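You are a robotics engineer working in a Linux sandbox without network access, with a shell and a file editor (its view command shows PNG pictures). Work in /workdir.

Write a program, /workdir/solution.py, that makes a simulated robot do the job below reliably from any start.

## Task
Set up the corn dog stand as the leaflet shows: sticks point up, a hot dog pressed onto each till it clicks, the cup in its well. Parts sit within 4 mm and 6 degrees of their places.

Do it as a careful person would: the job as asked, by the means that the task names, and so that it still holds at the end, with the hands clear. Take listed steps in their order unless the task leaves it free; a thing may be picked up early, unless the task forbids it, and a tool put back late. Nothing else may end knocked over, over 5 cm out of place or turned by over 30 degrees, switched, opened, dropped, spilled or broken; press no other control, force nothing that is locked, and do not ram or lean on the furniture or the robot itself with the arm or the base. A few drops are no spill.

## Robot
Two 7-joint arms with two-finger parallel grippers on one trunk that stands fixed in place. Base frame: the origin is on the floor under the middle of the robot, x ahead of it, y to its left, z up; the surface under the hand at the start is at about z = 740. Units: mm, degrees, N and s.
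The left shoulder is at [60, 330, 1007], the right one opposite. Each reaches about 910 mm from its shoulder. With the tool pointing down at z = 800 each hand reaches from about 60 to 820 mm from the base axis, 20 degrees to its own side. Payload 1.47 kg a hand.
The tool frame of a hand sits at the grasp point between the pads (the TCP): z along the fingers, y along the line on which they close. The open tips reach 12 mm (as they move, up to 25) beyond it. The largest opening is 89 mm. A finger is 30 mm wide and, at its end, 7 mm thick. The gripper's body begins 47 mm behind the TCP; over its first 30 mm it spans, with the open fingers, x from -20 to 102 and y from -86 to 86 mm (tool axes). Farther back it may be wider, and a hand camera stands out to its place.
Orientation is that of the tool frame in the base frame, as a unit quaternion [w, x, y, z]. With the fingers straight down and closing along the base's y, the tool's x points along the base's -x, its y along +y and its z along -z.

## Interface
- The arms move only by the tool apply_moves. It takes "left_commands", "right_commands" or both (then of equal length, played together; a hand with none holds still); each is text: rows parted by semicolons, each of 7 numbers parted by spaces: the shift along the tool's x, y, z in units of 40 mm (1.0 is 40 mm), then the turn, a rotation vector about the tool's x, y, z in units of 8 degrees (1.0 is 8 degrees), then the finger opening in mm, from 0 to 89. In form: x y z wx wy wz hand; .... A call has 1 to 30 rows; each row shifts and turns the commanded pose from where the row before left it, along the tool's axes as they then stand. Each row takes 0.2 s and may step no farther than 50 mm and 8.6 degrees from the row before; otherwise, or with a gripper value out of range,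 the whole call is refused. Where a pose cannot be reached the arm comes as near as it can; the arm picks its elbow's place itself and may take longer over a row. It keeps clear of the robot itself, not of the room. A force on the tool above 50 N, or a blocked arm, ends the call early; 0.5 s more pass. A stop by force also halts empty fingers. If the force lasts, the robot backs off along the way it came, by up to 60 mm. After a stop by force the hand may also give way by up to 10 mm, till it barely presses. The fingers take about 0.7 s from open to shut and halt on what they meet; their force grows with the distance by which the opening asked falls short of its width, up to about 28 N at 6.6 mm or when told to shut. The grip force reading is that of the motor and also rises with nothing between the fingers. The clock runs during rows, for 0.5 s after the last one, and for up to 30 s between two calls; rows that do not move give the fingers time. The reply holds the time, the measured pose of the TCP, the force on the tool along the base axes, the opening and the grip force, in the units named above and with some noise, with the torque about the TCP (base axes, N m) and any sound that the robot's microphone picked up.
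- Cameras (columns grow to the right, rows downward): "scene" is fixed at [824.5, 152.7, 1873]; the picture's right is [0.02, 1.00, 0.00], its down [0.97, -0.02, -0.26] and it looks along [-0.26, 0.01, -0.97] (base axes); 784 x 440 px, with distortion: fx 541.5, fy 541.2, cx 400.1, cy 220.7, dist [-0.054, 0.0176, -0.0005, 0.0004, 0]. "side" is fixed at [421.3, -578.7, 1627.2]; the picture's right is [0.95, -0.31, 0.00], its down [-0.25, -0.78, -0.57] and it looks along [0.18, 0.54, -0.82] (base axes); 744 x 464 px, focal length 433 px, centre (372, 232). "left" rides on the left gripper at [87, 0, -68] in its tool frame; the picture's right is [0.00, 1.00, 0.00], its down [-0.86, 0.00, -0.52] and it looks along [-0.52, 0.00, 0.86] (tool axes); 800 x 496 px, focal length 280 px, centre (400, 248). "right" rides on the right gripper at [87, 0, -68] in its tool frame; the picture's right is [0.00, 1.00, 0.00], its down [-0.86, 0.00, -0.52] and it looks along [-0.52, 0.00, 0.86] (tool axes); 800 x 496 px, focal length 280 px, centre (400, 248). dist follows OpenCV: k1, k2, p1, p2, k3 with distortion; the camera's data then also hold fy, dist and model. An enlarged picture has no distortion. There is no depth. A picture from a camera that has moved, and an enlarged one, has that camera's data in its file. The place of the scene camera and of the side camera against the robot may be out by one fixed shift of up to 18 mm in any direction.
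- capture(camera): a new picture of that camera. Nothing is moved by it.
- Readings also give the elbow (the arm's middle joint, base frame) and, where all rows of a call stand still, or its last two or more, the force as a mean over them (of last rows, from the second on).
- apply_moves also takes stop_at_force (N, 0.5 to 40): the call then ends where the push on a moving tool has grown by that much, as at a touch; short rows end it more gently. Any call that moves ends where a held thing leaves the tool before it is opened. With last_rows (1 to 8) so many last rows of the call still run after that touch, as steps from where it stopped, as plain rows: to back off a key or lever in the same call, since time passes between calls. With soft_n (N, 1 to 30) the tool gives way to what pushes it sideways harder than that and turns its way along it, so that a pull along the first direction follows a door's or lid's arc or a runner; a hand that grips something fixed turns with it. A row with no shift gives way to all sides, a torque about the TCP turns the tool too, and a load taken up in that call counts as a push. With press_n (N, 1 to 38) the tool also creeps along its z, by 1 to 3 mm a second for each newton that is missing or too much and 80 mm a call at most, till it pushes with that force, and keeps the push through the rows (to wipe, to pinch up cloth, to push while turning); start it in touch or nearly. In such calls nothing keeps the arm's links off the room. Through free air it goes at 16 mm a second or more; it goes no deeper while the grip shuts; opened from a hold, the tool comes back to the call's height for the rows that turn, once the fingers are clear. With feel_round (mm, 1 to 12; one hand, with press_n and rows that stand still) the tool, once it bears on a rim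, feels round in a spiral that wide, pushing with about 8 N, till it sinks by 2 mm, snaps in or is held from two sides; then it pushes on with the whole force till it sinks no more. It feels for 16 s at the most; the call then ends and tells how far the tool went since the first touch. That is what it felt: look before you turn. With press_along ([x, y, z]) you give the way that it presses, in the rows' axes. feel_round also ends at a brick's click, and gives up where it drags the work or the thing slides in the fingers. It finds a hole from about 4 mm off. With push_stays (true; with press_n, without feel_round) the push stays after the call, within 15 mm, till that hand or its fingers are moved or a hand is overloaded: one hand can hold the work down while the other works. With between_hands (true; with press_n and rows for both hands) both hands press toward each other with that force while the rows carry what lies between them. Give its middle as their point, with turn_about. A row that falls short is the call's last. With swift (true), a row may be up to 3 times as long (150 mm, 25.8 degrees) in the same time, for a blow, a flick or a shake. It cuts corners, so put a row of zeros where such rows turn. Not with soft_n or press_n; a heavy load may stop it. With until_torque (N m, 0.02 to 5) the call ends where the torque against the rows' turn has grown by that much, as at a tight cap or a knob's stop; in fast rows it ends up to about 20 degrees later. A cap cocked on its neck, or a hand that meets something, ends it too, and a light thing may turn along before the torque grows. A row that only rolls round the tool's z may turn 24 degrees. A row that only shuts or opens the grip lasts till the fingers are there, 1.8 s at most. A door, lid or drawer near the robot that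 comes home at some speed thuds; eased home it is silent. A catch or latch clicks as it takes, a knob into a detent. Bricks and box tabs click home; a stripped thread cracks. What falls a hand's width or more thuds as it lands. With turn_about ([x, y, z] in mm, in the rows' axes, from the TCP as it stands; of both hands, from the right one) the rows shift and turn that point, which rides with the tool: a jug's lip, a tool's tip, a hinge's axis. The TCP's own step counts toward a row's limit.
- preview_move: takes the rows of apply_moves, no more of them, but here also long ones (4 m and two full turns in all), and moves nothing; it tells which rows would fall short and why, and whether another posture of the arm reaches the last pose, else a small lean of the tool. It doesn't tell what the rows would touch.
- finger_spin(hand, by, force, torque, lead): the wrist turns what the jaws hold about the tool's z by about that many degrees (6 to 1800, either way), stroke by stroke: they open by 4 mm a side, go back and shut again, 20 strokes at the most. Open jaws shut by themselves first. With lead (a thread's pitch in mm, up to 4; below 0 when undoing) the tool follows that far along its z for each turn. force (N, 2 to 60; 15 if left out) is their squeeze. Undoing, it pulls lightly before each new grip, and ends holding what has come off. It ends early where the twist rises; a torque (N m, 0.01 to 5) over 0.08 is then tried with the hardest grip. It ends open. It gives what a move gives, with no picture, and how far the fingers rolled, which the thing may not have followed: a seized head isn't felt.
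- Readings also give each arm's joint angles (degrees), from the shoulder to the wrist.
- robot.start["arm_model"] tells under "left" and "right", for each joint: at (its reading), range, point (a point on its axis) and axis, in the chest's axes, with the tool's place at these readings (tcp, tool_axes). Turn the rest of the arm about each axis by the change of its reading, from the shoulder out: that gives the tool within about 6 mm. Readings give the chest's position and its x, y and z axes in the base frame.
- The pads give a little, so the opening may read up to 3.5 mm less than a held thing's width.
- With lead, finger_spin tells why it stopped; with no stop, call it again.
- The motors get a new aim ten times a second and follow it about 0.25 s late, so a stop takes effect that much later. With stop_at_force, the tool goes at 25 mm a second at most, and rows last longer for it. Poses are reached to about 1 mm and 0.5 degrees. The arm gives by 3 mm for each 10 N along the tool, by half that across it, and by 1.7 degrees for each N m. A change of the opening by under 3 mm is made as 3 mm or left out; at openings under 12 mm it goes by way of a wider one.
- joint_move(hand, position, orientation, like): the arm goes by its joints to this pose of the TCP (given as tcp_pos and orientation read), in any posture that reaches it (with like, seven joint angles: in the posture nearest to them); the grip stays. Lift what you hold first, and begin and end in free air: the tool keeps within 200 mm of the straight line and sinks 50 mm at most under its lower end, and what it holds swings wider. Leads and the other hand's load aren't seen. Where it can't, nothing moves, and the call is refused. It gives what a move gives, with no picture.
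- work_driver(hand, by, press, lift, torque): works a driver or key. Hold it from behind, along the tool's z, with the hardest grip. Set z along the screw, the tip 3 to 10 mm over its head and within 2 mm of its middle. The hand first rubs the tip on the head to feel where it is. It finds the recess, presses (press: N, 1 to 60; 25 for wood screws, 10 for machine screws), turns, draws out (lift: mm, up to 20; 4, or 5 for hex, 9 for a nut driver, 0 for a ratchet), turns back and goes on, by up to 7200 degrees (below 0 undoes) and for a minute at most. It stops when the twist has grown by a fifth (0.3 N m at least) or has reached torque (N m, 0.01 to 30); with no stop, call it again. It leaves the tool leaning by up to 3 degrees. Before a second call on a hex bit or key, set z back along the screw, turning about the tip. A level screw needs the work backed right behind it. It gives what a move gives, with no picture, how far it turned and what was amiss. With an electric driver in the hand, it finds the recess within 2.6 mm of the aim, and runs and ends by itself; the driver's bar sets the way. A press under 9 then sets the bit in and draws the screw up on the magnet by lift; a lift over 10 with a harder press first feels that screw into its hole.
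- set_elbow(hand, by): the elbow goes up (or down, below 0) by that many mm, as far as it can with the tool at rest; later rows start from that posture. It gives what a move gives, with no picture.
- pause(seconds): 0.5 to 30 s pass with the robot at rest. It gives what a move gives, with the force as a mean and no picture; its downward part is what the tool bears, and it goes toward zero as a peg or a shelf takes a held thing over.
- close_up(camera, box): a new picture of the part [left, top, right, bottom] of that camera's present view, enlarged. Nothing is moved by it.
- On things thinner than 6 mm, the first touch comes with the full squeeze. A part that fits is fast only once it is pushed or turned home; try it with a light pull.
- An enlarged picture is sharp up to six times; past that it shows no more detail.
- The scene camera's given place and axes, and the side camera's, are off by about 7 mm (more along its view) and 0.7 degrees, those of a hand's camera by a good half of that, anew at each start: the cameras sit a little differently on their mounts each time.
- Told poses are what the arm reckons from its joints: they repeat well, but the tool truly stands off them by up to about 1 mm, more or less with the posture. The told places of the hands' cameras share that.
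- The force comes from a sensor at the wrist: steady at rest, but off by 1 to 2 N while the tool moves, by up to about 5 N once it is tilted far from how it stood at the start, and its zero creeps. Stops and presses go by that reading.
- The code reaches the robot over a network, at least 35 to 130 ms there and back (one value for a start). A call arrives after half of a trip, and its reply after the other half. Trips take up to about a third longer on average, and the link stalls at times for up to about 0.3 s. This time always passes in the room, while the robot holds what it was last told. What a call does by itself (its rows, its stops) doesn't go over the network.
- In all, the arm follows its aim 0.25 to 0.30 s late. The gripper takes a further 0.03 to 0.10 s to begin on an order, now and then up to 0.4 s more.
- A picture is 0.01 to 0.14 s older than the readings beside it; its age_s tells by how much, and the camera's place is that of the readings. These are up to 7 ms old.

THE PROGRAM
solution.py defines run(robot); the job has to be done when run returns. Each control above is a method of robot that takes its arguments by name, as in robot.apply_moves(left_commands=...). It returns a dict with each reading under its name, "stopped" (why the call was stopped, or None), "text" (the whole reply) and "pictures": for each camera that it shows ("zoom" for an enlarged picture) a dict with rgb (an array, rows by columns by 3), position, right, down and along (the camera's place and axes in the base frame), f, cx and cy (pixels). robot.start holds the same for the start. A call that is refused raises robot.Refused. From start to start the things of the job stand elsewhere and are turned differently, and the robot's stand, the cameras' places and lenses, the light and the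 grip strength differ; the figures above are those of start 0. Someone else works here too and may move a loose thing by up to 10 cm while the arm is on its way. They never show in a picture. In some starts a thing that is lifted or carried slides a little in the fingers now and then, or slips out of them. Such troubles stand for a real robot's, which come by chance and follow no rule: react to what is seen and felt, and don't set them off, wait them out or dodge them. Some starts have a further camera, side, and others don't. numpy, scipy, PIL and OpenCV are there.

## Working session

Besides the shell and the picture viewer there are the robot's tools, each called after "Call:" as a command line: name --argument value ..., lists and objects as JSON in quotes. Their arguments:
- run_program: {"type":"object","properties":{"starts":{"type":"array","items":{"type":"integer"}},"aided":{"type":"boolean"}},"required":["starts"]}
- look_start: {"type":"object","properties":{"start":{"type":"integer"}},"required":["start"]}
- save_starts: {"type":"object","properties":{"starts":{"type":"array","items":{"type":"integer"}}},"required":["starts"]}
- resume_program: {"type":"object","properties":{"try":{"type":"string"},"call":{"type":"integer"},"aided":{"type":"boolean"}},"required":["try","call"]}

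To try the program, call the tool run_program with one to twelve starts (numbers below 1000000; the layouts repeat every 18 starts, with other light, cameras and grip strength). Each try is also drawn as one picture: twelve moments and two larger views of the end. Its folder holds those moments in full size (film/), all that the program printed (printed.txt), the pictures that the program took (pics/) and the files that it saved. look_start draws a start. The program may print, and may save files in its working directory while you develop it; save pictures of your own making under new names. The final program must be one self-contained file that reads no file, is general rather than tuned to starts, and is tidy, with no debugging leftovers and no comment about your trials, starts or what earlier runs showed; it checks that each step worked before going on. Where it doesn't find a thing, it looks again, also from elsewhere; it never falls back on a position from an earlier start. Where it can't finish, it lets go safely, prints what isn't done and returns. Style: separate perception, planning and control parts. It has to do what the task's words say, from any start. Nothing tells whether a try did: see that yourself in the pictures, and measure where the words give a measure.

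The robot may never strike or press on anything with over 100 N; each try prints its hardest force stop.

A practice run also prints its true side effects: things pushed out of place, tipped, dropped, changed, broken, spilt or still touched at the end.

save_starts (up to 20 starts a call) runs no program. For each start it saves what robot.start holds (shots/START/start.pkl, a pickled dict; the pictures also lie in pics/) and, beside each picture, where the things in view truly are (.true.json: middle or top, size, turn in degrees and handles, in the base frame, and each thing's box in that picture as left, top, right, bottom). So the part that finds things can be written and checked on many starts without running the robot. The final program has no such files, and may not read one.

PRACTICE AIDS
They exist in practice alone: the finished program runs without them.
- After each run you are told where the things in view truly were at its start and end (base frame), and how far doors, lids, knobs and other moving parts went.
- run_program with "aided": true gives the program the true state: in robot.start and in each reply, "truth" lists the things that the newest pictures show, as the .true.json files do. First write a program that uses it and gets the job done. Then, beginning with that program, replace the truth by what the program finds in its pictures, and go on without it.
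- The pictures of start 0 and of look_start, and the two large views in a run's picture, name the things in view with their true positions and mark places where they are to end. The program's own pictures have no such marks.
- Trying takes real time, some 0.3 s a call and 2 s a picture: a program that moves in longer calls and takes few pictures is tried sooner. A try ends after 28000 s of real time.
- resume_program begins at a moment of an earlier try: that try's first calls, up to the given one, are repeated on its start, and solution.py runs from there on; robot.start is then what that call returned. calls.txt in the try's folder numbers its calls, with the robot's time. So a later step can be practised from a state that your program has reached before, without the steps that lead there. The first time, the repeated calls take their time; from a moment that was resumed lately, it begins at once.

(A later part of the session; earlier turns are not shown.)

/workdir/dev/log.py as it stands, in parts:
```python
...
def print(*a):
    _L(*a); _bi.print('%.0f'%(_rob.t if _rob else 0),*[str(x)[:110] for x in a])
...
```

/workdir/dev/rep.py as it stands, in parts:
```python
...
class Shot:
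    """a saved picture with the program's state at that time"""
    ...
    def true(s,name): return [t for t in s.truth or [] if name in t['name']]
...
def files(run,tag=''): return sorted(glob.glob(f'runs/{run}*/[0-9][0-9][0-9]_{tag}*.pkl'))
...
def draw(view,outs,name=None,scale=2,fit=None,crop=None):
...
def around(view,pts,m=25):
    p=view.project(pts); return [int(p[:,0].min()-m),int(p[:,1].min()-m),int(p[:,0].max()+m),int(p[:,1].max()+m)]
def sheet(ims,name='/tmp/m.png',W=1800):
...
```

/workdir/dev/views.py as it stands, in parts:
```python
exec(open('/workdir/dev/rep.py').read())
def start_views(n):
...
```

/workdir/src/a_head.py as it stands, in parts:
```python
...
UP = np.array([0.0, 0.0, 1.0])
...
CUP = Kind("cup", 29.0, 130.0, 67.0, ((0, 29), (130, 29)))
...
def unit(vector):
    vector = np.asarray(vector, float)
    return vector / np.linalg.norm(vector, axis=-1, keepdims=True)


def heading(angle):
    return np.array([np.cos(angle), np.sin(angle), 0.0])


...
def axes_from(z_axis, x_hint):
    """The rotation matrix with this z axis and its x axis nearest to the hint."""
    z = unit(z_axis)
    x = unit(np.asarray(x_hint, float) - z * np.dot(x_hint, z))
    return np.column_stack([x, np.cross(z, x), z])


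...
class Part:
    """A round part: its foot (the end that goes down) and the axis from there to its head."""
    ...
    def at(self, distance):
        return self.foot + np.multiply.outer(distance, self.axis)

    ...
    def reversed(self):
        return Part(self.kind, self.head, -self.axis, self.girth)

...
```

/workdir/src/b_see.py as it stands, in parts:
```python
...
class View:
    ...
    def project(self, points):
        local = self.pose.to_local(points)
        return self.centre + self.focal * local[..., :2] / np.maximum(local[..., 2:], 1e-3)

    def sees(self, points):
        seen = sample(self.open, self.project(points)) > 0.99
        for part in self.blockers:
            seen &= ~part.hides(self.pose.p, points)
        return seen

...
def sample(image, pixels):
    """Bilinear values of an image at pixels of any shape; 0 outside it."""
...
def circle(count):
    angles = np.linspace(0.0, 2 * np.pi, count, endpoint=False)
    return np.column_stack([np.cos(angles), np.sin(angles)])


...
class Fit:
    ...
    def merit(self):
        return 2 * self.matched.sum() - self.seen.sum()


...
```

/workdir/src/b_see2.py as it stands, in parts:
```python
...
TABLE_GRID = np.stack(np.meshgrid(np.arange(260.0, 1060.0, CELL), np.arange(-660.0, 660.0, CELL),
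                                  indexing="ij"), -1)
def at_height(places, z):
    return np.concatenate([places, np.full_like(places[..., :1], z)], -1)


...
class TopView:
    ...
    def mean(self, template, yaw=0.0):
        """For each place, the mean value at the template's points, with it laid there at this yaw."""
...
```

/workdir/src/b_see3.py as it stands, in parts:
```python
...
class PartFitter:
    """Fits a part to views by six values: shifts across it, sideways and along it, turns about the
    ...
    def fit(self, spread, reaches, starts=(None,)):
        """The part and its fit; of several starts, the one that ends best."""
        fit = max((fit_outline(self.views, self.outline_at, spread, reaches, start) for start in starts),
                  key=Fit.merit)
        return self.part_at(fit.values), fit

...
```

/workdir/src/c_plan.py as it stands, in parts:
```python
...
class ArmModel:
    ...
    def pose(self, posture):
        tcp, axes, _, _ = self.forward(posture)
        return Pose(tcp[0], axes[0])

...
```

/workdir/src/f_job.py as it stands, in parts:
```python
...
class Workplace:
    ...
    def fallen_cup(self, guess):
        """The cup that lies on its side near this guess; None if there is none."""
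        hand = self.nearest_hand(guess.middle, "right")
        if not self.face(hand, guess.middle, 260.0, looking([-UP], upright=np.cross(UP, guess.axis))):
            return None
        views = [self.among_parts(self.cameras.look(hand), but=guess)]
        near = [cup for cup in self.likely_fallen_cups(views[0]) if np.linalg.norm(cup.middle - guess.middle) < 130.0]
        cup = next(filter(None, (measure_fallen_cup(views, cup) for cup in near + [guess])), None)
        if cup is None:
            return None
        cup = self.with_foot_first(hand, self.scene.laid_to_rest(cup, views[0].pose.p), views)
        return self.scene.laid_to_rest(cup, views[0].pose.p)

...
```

```bash
cd /workdir && grep -h "DROP\|fallen\|foot_ev.*\|TAKE\|Setback\|Not fin\|SHOVE\|measure_lying cup\|in_hand" runs/026_start{1,2}/log.txt | grep -v "hot dog\|stick" | awk '/DROP/{p=1} p' | cut -c1-200 | sed 's/  */ /g' | head -90; python - <<'E'
import cv2,glob,numpy as np
ims=[]
for r in (1,2,3,4):
    f=[x for x in sorted(glob.glob(f'runs/026_start{r}/[0-9]*_*.png')) if 'fallen_cup' in x][-1]
    ims.append(cv2.imread(f))
cv2.imwrite('/tmp/m.png',np.vstack([np.hstack(ims[:2]),np.hstack(ims[2:])]))
E
```

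```text
!! DROP cup [ 612.6 -270.2 870.7]
 64 116.5 J travel<fallen_cup r [ 591.8 -413.9 1032.7] F [-0.2 -0.6 0.3] w 66.2 0.0 
 65 119.0 J travel<fallen_cup r [612.5 -15.4 930.7] F [ 0.2 -1.4 -0.3] w 66.2 0.1 
 66 121.2 fingers<fallen_cup r [611.9 -14.5 930.6] F [ 0.2 -1.3 -0.2] w 88.4 0.0 
 67 PIC 027_fallen_cup right
 . measure_fallen_cup cup mid [634.8 -91.1 769.5] ax [-56. 11. 1.] g1.00 err [0.8 0.9 0.5] tilt 90 65/74 10/11 5/11 0/0 v[ 0.1 -0. 0. -0. 0.2 0. ] 
 . foot_evidence 0.00 
 . foot_evidence -0.90 
 . foot_evidence 0.37 
 . measure_lying cup mid [634.9 -91.1 768.9] ax [ 56. -11. -0.] g1.01 err [ 0.9 0.9 -0.1] tilt 90 65/74 5/11 10/11 0/0 v[-0.1 -0. 0.2 0.1 -0. 0.6] 
== TAKE cup right [634.8 -91.1 769. ] cost 3.2 lean 20 foot [95.8 0. 44.3]
 . measure_lying cup mid [636. -90.8 768.7] ax [ 56. -10. 0.] g1.01 err [ 2. 1.2 -0.3] tilt 90 73/74 11/11 11/11 0/0 v[-0.3 -0.5 1.1 0.3 0. 1.1] 
 . check_in_hand cup mid [636.4 -91.4 768.8] ax [ 56. -10. -0.] g1.02 err [ 2.4 0.6 -0.2] tilt 90 | True 47/54 3/4 11/11 0/0 v[-0.1 0. 0.5 0.1 0.1 2. ] 
!! DROP cup [651.6 -79.8 862.8]
 95 186.4 J travel<fallen_cup r [ 615.1 -123.1 945.8] F [-0.1 0. -0.8] w 66.2 0.0 
 96 188.7 fingers<fallen_cup r [ 615.5 -122. 945.6] F [-0.3 -0.2 -0.4] w 88.4 0.0 
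 97 PIC 037_fallen_cup right
 . measure_fallen_cup cup mid [ 673.5 -146.8 779.9] ax [ 1. -56. 11.] g1.00 err [ 0.5 -0.8 -0.1] tilt 79 68/74 11/11 11/11 0/0 v[ 0. -0. -0.4 -0.1 2.3 0. ] 
 . foot_evidence 0.00 
 . foot_evidence -0.78 
 . foot_evidence 0.67 
 . measure_lying cup mid [ 673.5 -146.8 779.6] ax [ -1. 56. -11.] g1.01 err [ 0.5 -0.8 -0.4] tilt 79 68/74 11/11 11/11 0/0 v[-0.2 -0. 0. 0.1 -0. 0.5] 
== TAKE cup right [ 673.5 -146.8 779.6] cost 3.4 lean 30 foot [88.3 0. 68.9]
 . measure_lying cup mid [ 674.3 -146.1 779.3] ax [ -1. 56. -11.] g1.02 err [ 1.3 -0.1 -0.7] tilt 79 72/74 10/11 10/11 0/0 v[-0.2 0.8 0.8 -0.3 0. 1.8] 
 . check_in_hand cup mid [ 674.5 -146.6 779.8] ax [ -1. 56. -11.] g1.02 err [ 1.5 0.4 -0.2] tilt 79 | True 53/56 9/9 8/11 0/0 v[-0.2 -0. -0.6 0.4 0. 2.2] 
!! DROP cup [ 728.4 -254. 857.6]
 126 249.7 J travel<fallen_cup l [733.3 304.1 922.7] F [ 0.2 -0.1 -0.3] w 88.8 0.0 
 127 PIC 047_fallen_cup left
 . measure_fallen_cup cup mid [796.7 338.7 767.1] ax [ -3. -57. -1.] g1.00 err [ 71.7 597.7 -25.9] tilt 90 66/74 2/11 8/11 0/0 v[ 3.6 -4.3 -13.3 -0.8 -0.6 -0. ] 
 . foot_evidence 0.00 
 . foot_evidence 0.49 
 . foot_evidence -0.70 
 . measure_lying cup mid [797.1 348.7 769. ] ax [ 3. 57. 0.] g0.99 err [ 72.1 607.7 -24. ] tilt 90 64/74 11/11 1/11 0/0 v[ 0. -0. 10. -0.1 0. -0.7] 
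SHOVE cup left [797.1 348.7 769. ] [-29. 1.4 0. ] [ 58.7 -2.8 -80.9]
 146 301.7 J travel<fallen_cup l [738.5 327.5 928.8] F [ 0.2 -0.4 -0.3] w 0.0 20.0 
 147 303.6 fingers<fallen_cup l [738.5 327.6 928.8] F [ 0.2 -0.5 -0.2] w 88.4 0.0 
 148 PIC 051_fallen_cup left
 . measure_fallen_cup None 63/74 0/11 5/11 0/0 v[-0. 0.2 -0.3 0.1 -0.6 0. ] 
 151 318.0 J travel<fallen_cup l [731.6 293.9 925.4] F [ 0.5 -0.5 -0.3] w 88.4 0.0 
 152 PIC 053_fallen_cup left
 . measure_fallen_cup cup mid [796.2 346.6 764.2] ax [ -2. -57. 0.] g1.00 err [ 71.2 605.6 -28.8] tilt 90 37/37 0/1 11/11 0/0 v[ -1.6 -4.7 -30.3 -0.7 -0. -0. ] 
 . foot_evidence 0.00 
 . foot_evidence 0.52 
 . foot_evidence -0.68 
SHOVE cup left [795.9 345.4 769. ] [-29. 1.2 0. ] [ 58.7 -2.5 -80.9]
 170 367.4 J travel<fallen_cup l [737.7 323.8 928.3] F [-0.1 -0.5 -0.4] w 0.0 20.7 
 171 369.0 fingers<fallen_cup l [737.3 323.7 928.3] F [ 0. -0.2 -0.2] w 88.8 0.1 
 172 PIC 057_fallen_cup left
 . measure_fallen_cup cup mid [796.6 341.5 767.8] ax [ -3. -57. -0.] g1.00 err [ 71.6 600.5 -25.2] tilt 90 67/74 3/11 9/11 0/0 v[-1.2 -0.9 3.8 -0.1 -0.1 0. ] 
 . foot_evidence 0.00 
 . foot_evidence 0.51 
 . foot_evidence -0.72 
 . measure_lying cup mid [796.5 341.8 769. ] ax [ 3. 57. 0.] g1.00 err [ 71.5 600.8 -24. ] tilt 90 67/74 9/11 1/11 0/0 v[-0. -0. 0.4 -0. 0. -0.3] 
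SHOVE cup left [796.5 341.8 769. ] [ 2.4 53.9 0. ] [ 30.9 -1.4 -95.1]
 190 422.7 J travel<fallen_cup l [737.4 320.1 928.3] F [ 0. -0.6 -0.4] w 0.0 23.3 
 191 424.3 fingers<fallen_cup l [737.3 320.6 928.4] F [ 0.4 -0.3 -0.2] w 88.8 0.0 
 192 PIC 061_fallen_cup left
 . measure_fallen_cup None 67/74 2/11 6/11 0/0 v[-0.3 0.1 -2.2 0.1 -1.1 0. ] 
 195 437.2 J travel<fallen_cup l [731.5 285.2 926.7] F [ 0.1 -0.2 -0.7] w 88.8 0.1 
 196 PIC 063_fallen_cup left
 . measure_fallen_cup cup mid [791.3 336.3 768.8] ax [ -2. -57. 0.] g1.00 err [ 66.3 595.3 -24.2] tilt 90 37/38 4/5 5/11 0/0 v[ 2.3 -0.5 -29.5 -0.3 -0.6 -0. ] 
 . foot_evidence 0.00 
 . foot_evidence 0.49 
 . foot_evidence 0.26 
 . measure_lying cup mid [791.5 337.1 769. ] ax [ -2. -57. 0.] g1.00 err [ 66.5 596.1 -24. ] tilt 90 37/38 3/6 7/11 0/0 v[ 0. -0.1 -1. -0. 0. 0.4] 
 . foot_evidence 0.00 
 . foot_evidence -0.60 
 . foot_evidence -2.00 
 . foot_evidence 0.00 
 . foot_evidence -0.60 
 . foot_evidence -2.00 
 . foot_evidence 0.00 
 . foot_evidence -0.60 
 . foot_evidence -2.00 
 . foot_evidence 0.00 
 . foot_evidence -0.60 
 . foot_evidence -2.00 
 . foot_evidence 0.00 
 . foot_evidence -0.60 
 . foot_evidence -2.00 
 . foot_evidence 0.00 
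 . foot_evidence -0.60 
 . foot_evidence 0.00 
 . foot_evidence -0.60 
 . foot_evidence -2.33 74/74 11/11 11/11 0/0 v[-0.1 0. 0.9 -0. -0. -1.7] 
 . foot_evidence 2.67 57/74 3/11 11/11 0/0 v[-0.2 -0.1 0.8 -0. 0. -1.4] 
 . foot_evidence -2.17 73/74 11/11 11/11 0/0 v[-0.1 -0. 0.8 0.2 -0. -2. ] 
 . foot_evidence -2.50 74/74 11/11 11/11 0/0 v[-0.3 -0. 0.7 0. -0. -2.2] 
 . foot_evidence -0.83 69/71 0/0 11/11 0/0 v[-0.1 0. 9. 0.1 0. -3. ] 
 . foot_evidence -2.50 74/74 11/11 11/11 0/0 v[-0.2 -1.5 8.8 0.1 0. -1.7] 
```

View /tmp/m.png

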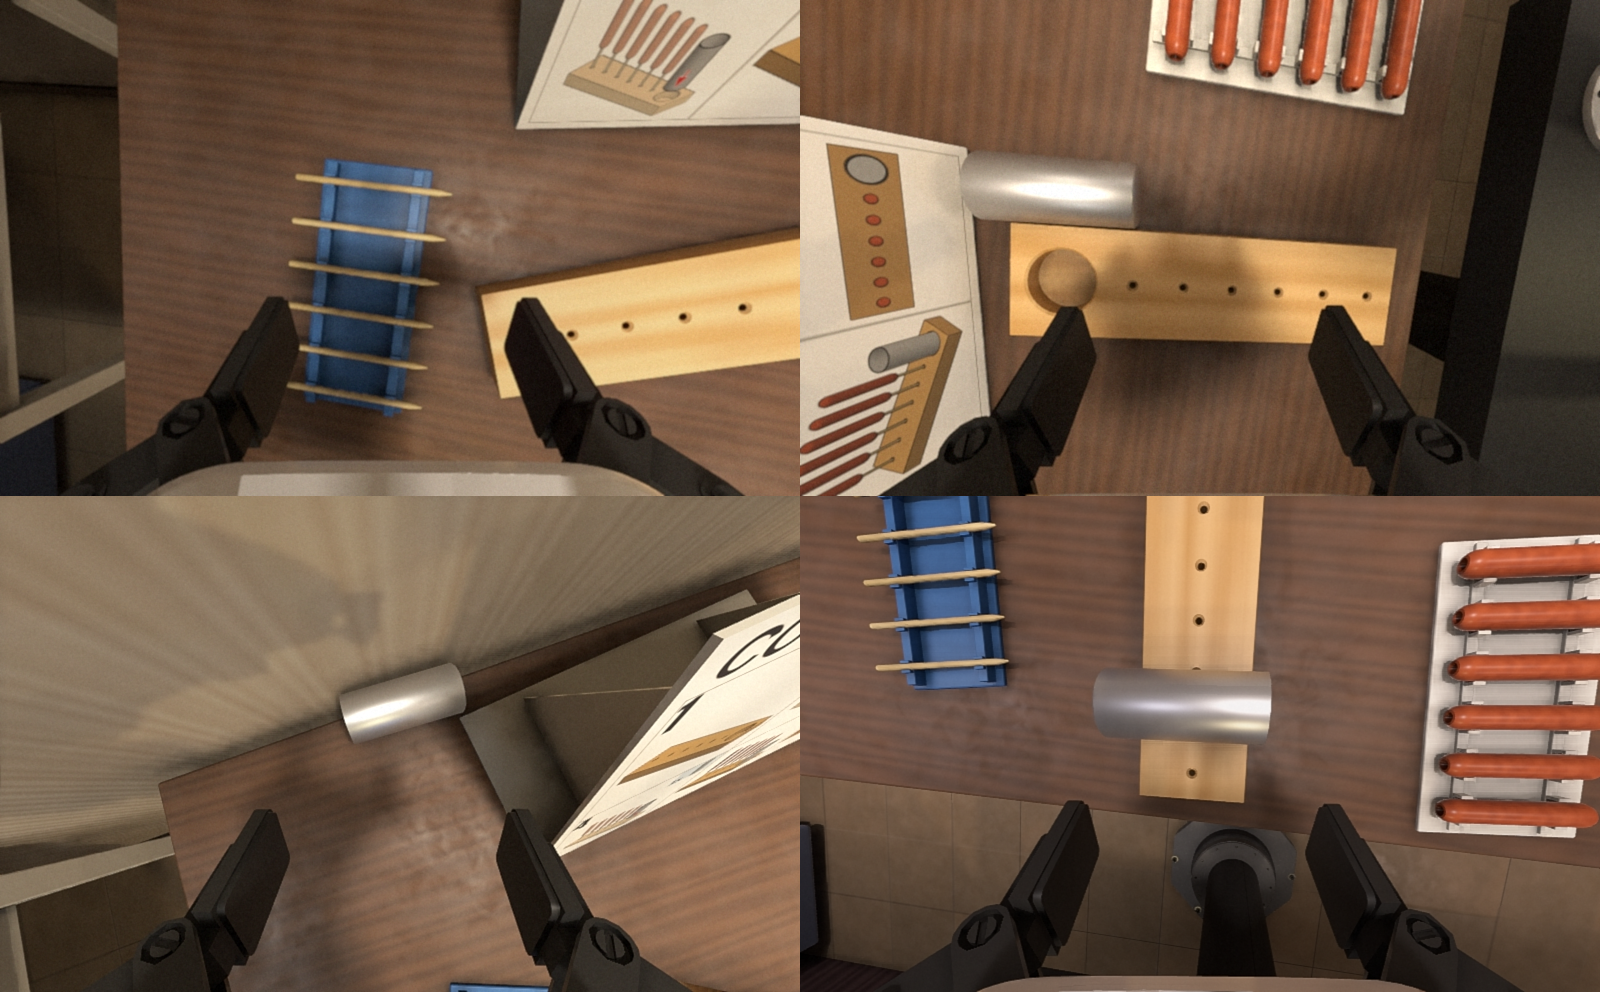

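```bash
cd /workdir && grep -h "DROP\|measure_fallen\|foot_ev.*\|TAKE\|Setback\|Not fin\|SHOVE\|measure_lying cup" runs/026_start{2,3,4}/log.txt | grep -v "hot dog\|stick" | awk '/DROP/{p=1} /Not fin/{p=0} p' | cut -c1-150 | sed 's/  */ /g; s/measure_//; s/g1.0. //' | awk '/foot_ev/{printf "%s ",$3; next} {print}'; cat > /tmp/a.py <<'E'
exec(open('dev/rep.py').read())
ims=[]
for f in files('026','with_foot'):
    s=Shot('026',f); t=s.true('cup')
    if not t or t[0]['tilt']<60: continue
    c=np.array(t[0]['centre']); v=s.view
    if np.linalg.norm(v.project(c)-[400,248])>150: continue
    im=draw(v,[],scale=1,crop=around(v,c[None],105)); cv2.putText(im,f.split('start')[1][:5],(2,12),0,0.45,(255,255,0)); ims.append(im)
sheet(ims,W=1500)
E
OMP_NUM_THREADS=1 python /tmp/a.py
```

```text
!! DROP cup [558.5 82. 845.1]
 . fallen_cup cup mid [557.5 45.4 768.7] ax [-3. 57. 1.] err [ 0.5 -0.6 -0.3] tilt 90 60/74 11/11 7/11 0/0 v[-0.1 -0. -0. 0.
0.00 -0.90 0.51  . lying cup mid [557.6 45.6 768.8] ax [ 3. -57. 0.] err [ 0.6 -0.4 -0.2] tilt 90 65/74 7/11 11/11 0/0 v[-0.2 -0.1 0.2 0.1 
== TAKE cup right [557.6 45.6 769. ] cost 1.1 lean 50 foot [65.6 0. 92.2]
 . lying cup mid [557.2 45.4 768.5] ax [ 3. -57. 0.] err [ 0.2 -0.6 -0.5] tilt 90 54/74 10/11 11/11 0/0 v[-0.5 0.3 0.1 -0. 
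!! DROP cup [ 548.4 -294.1 873.2]
 . fallen_cup cup mid [ 576.7 -164.4 768.7] ax [-57. -1. 1.] err [ 0.7 -0.4 -0.3] tilt 90 69/74 11/11 5/11 0/0 v[ 0.1 0. 0
0.00 -0.90 0.29  . lying cup mid [ 576.5 -164.4 769. ] ax [57. 2. -0.] err [ 0.5 -0.4 -0. ] tilt 90 68/74 4/11 10/11 0/0 v[-0. 0. 0.2 -0.1 
SHOVE cup right [ 576.4 -164.4 769. ] [-29. -0.8 0. ] [ -0. -0. -100.]
 . fallen_cup cup mid [ 551. -164.7 769.5] ax [-57. -1. 0.] err [1. 0.3 0.5] tilt 90 65/74 10/11 8/11 0/0 v[ 0.3 0. 0.2 
0.00 -0.90 0.32  . lying cup mid [ 551.1 -164.9 768.8] ax [57. 1. -0.] err [ 1.1 0.1 -0.2] tilt 90 67/74 9/11 11/11 0/0 v[-0.2 0.1 0.1 0. 
SHOVE cup right [ 551.1 -164.8 769. ] [124. 2.9 0. ] [ 0. 0. -100.]
 . fallen_cup cup mid [ 673.1 -162. 770.7] ax [-57. -1. 1.] err [1.1 2. 1.7] tilt 90 61/74 8/11 10/11 32/60 v[0.1 0. 0. 0
0.00 0.00 0.19  . lying cup mid [ 673.9 -162.2 769. ] ax [-57. -2. 0.] err [1.9 1.8 0. ] tilt 90 61/74 5/11 5/11 32/60 v[ 0. -0.2 -0.5 0.7
0.00 -0.60 -2.00 0.00 -0.60 -2.00 0.00 -0.60 -2.00 0.00 -0.60 -2.00 0.00 -0.38 -2.00 0.00 -0.51 0.00 -0.60 -2.50 -2.67 -2.33 -2.67 -2.17 -2.50 == TAKE cup right [666.6 -65.7 804.8] cost 0.2 lean 60 foot [51. 0. 90.3]
!! DROP cup [ 557.4 -229.1 869. ]
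 . fallen_cup cup mid [ 582.7 -161.8 768.2] ax [27. 51. 0.] err [ 0.7 1.2 -0.8] tilt 90 59/74 11/11 7/11 0/0 v[0.1 0. 0.1 0. 
0.00 -0.28 0.90  . lying cup mid [ 582.7 -161.5 768.8] ax [27. 51. 0.] err [ 0.7 1.5 -0.2] tilt 90 58/74 11/11 6/11 0/0 v[-0.2 -0. 0. -0. 
== TAKE cup right [ 582.7 -161.5 769. ] cost 2.0 lean 30 foot [88.3 -0. 62. ]
 . lying cup mid [ 583.4 -161.6 768.4] ax [27. 51. -0.] err [ 1.4 1.4 -0.6] tilt 90 66/74 7/11 11/11 0/0 v[-0.6 0.7 0.3 -0.1 
!! DROP cup [647.7 151.6 861.9]
 . fallen_cup None 42/54 2/8 6/11 0/0 v[-6.5 1.4 -0.8 -0.6 -1.6 -0. ] 
 . fallen_cup cup mid [968.5 216.2 767.3] ax [ 4. 57. -2.] err [ 0.5 1.2 -1.7] tilt 90 74/74 11/11 7/11 0/0 v[-0.1 0. -0. -0.
0.00 0.00 0.77  . lying cup mid [968.1 216.6 768.8] ax [ 3. 57. -0.] err [ 0.1 1.6 -0.2] tilt 90 73/74 11/11 7/11 0/0 v[-0.2 0. 0.7 0. -0.
0.00 -0.60 -2.00 0.00 -0.60 -2.00 0.00 -0.60 -2.00 0.00 -0.60 -2.00 0.00 -0.60 -2.00 0.00 -0.60 -2.00 -2.33 -2.67 -2.67 -2.50 -1.83 -0.67 -2.50 == TAKE cup left [768.2 -48.9 805.1] cost 1.2 lean 50 foot [65.6 -0. 80.1]
!! DROP cup [559.8 115.4 875.1]
 . fallen_cup cup mid [553.2 125.3 760.4] ax [ 3. -57. 4.] err [ -4.8 18.3 -43.6] tilt 90 49/74 7/11 3/11 0/0 v[-1.3 0.1 -1.
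0.00 0.00 0.36 
```

View /tmp/m.png

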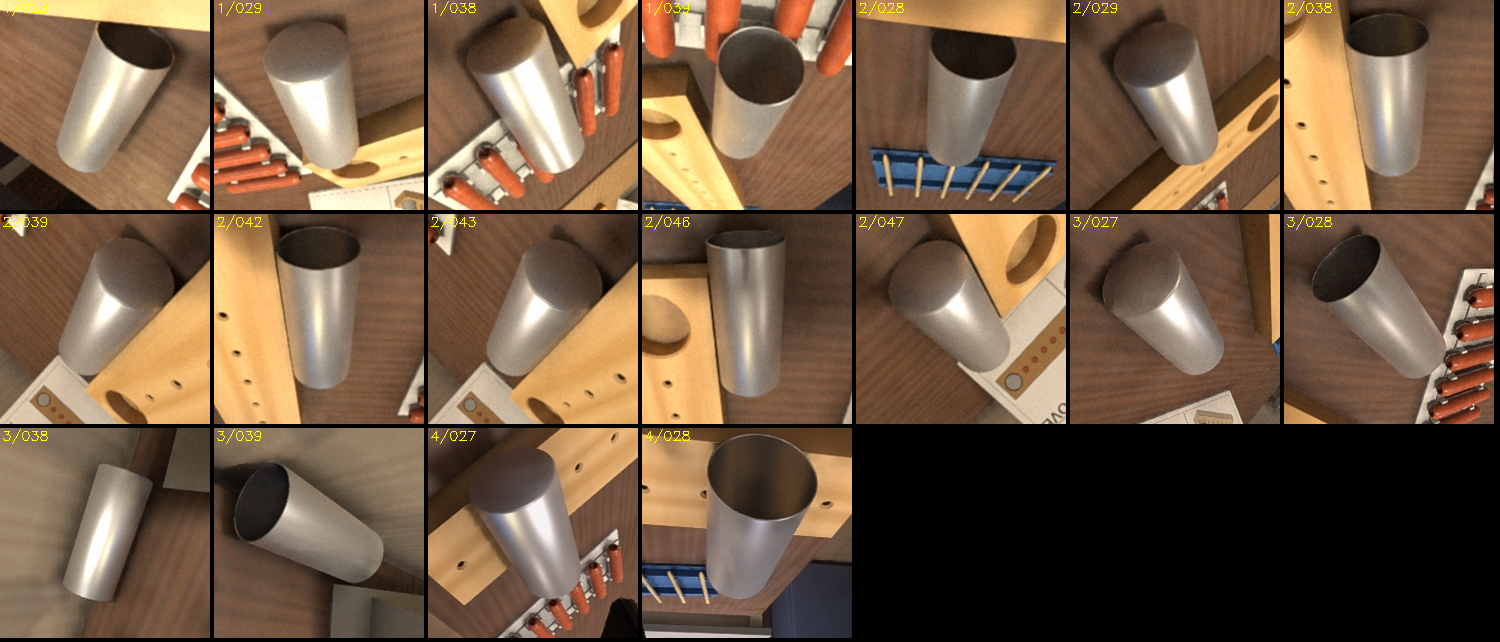

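```bash
cd /workdir && cat > /tmp/a.py <<'E'
exec(open('dev/rep.py').read())
mouth={'1/028','1/039','2/028','2/038','2/042','2/046','3/028','3/039','4/028'}
for f in files('026','with_foot'):
    s=Shot('026',f); t=s.true('cup')
    if not t or t[0]['tilt']<60: continue
    c=np.array(t[0]['centre']); v=s.view
    if np.linalg.norm(v.project(c)-[400,248])>150: continue
    tag=f.split('start')[1][:5]
    best=None
    for yaw in range(0,180,10):
        ax=heading(np.radians(yaw)); g=Part(CUP,c-65*ax,ax)
        g=g if (v.pose.p-c)@ax>0 else g.reversed()
        r=PartFitter([v],g,across=UP).fit([1,1,1,.1,.1,.001],(6,4,2,2))
        if best is None or r[1].merit()>best[1].merit(): best=r
    cup=best[0]
    R=axes_from(cup.axis,UP); ang=np.radians(np.arange(-60,61,15)); sp=np.column_stack([np.cos(ang),np.sin(ang)])@R[:,:2].T
    sh=lambda P: np.log(sample(v.rgb,v.project(P)).mean(-1)+8)
    wall=sh(cup.at(124.)+29*sp); inner=sh(cup.head+20*sp); disc=np.median(sh(cup.head+np.vstack([r*circle(16)@R[:,:2].T for r in (8,16,23)])))
    tab=at_height(TABLE_GRID[70:280:4,100:-100:4].reshape(-1,2),740); tab=np.median(sh(tab[v.sees(tab)]))
    print(tag,'M' if tag in mouth else 'b','cos %.2f'%(unit(v.pose.p-cup.head)@cup.axis),'step %.2f'%np.median(wall-inner),'table %.2f'%(tab-disc),'wall-disc %.2f'%(np.median(wall)-disc),best[1].merit())
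E
OMP_NUM_THREADS=1 python /tmp/a.py | sort -k2,2
```

```text
1/028 M cos 0.47 step 1.56 table 1.05 wall-disc 1.51 90
1/039 M cos 0.74 step 0.04 table 0.71 wall-disc -0.16 12
2/028 M cos 0.66 step 1.36 table 1.14 wall-disc 1.48 96
2/038 M cos 0.47 step 1.34 table 0.82 wall-disc 1.27 76
2/042 M cos 0.48 step 1.34 table 0.79 wall-disc 1.23 70
2/046 M cos 0.22 step 0.78 table 0.63 wall-disc 0.71 126
3/028 M cos 0.51 step 1.34 table 0.92 wall-disc 1.26 124
3/039 M cos 0.54 step 1.28 table 0.89 wall-disc 1.19 140
4/028 M cos 0.74 step 0.78 table 0.51 wall-disc 0.79 116
1/029 b cos 0.65 step 0.44 table 0.21 wall-disc 0.62 90
1/038 b cos 0.71 step -0.00 table 0.35 wall-disc 0.81 -6
2/029 b cos 0.67 step 0.62 table 0.38 wall-disc 0.89 108
2/039 b cos 0.70 step 0.37 table 0.23 wall-disc 0.65 106
2/043 b cos 0.70 step 0.36 table 0.23 wall-disc 0.65 90
2/047 b cos 0.71 step 0.28 table 0.17 wall-disc 0.59 78
3/027 b cos 0.71 step 0.34 table 0.12 wall-disc 0.57 106
3/038 b cos -0.11 step 0.03 table -0.08 wall-disc -0.01 78
4/027 b cos 0.65 step 0.62 table 0.37 wall-disc 0.83 92
```

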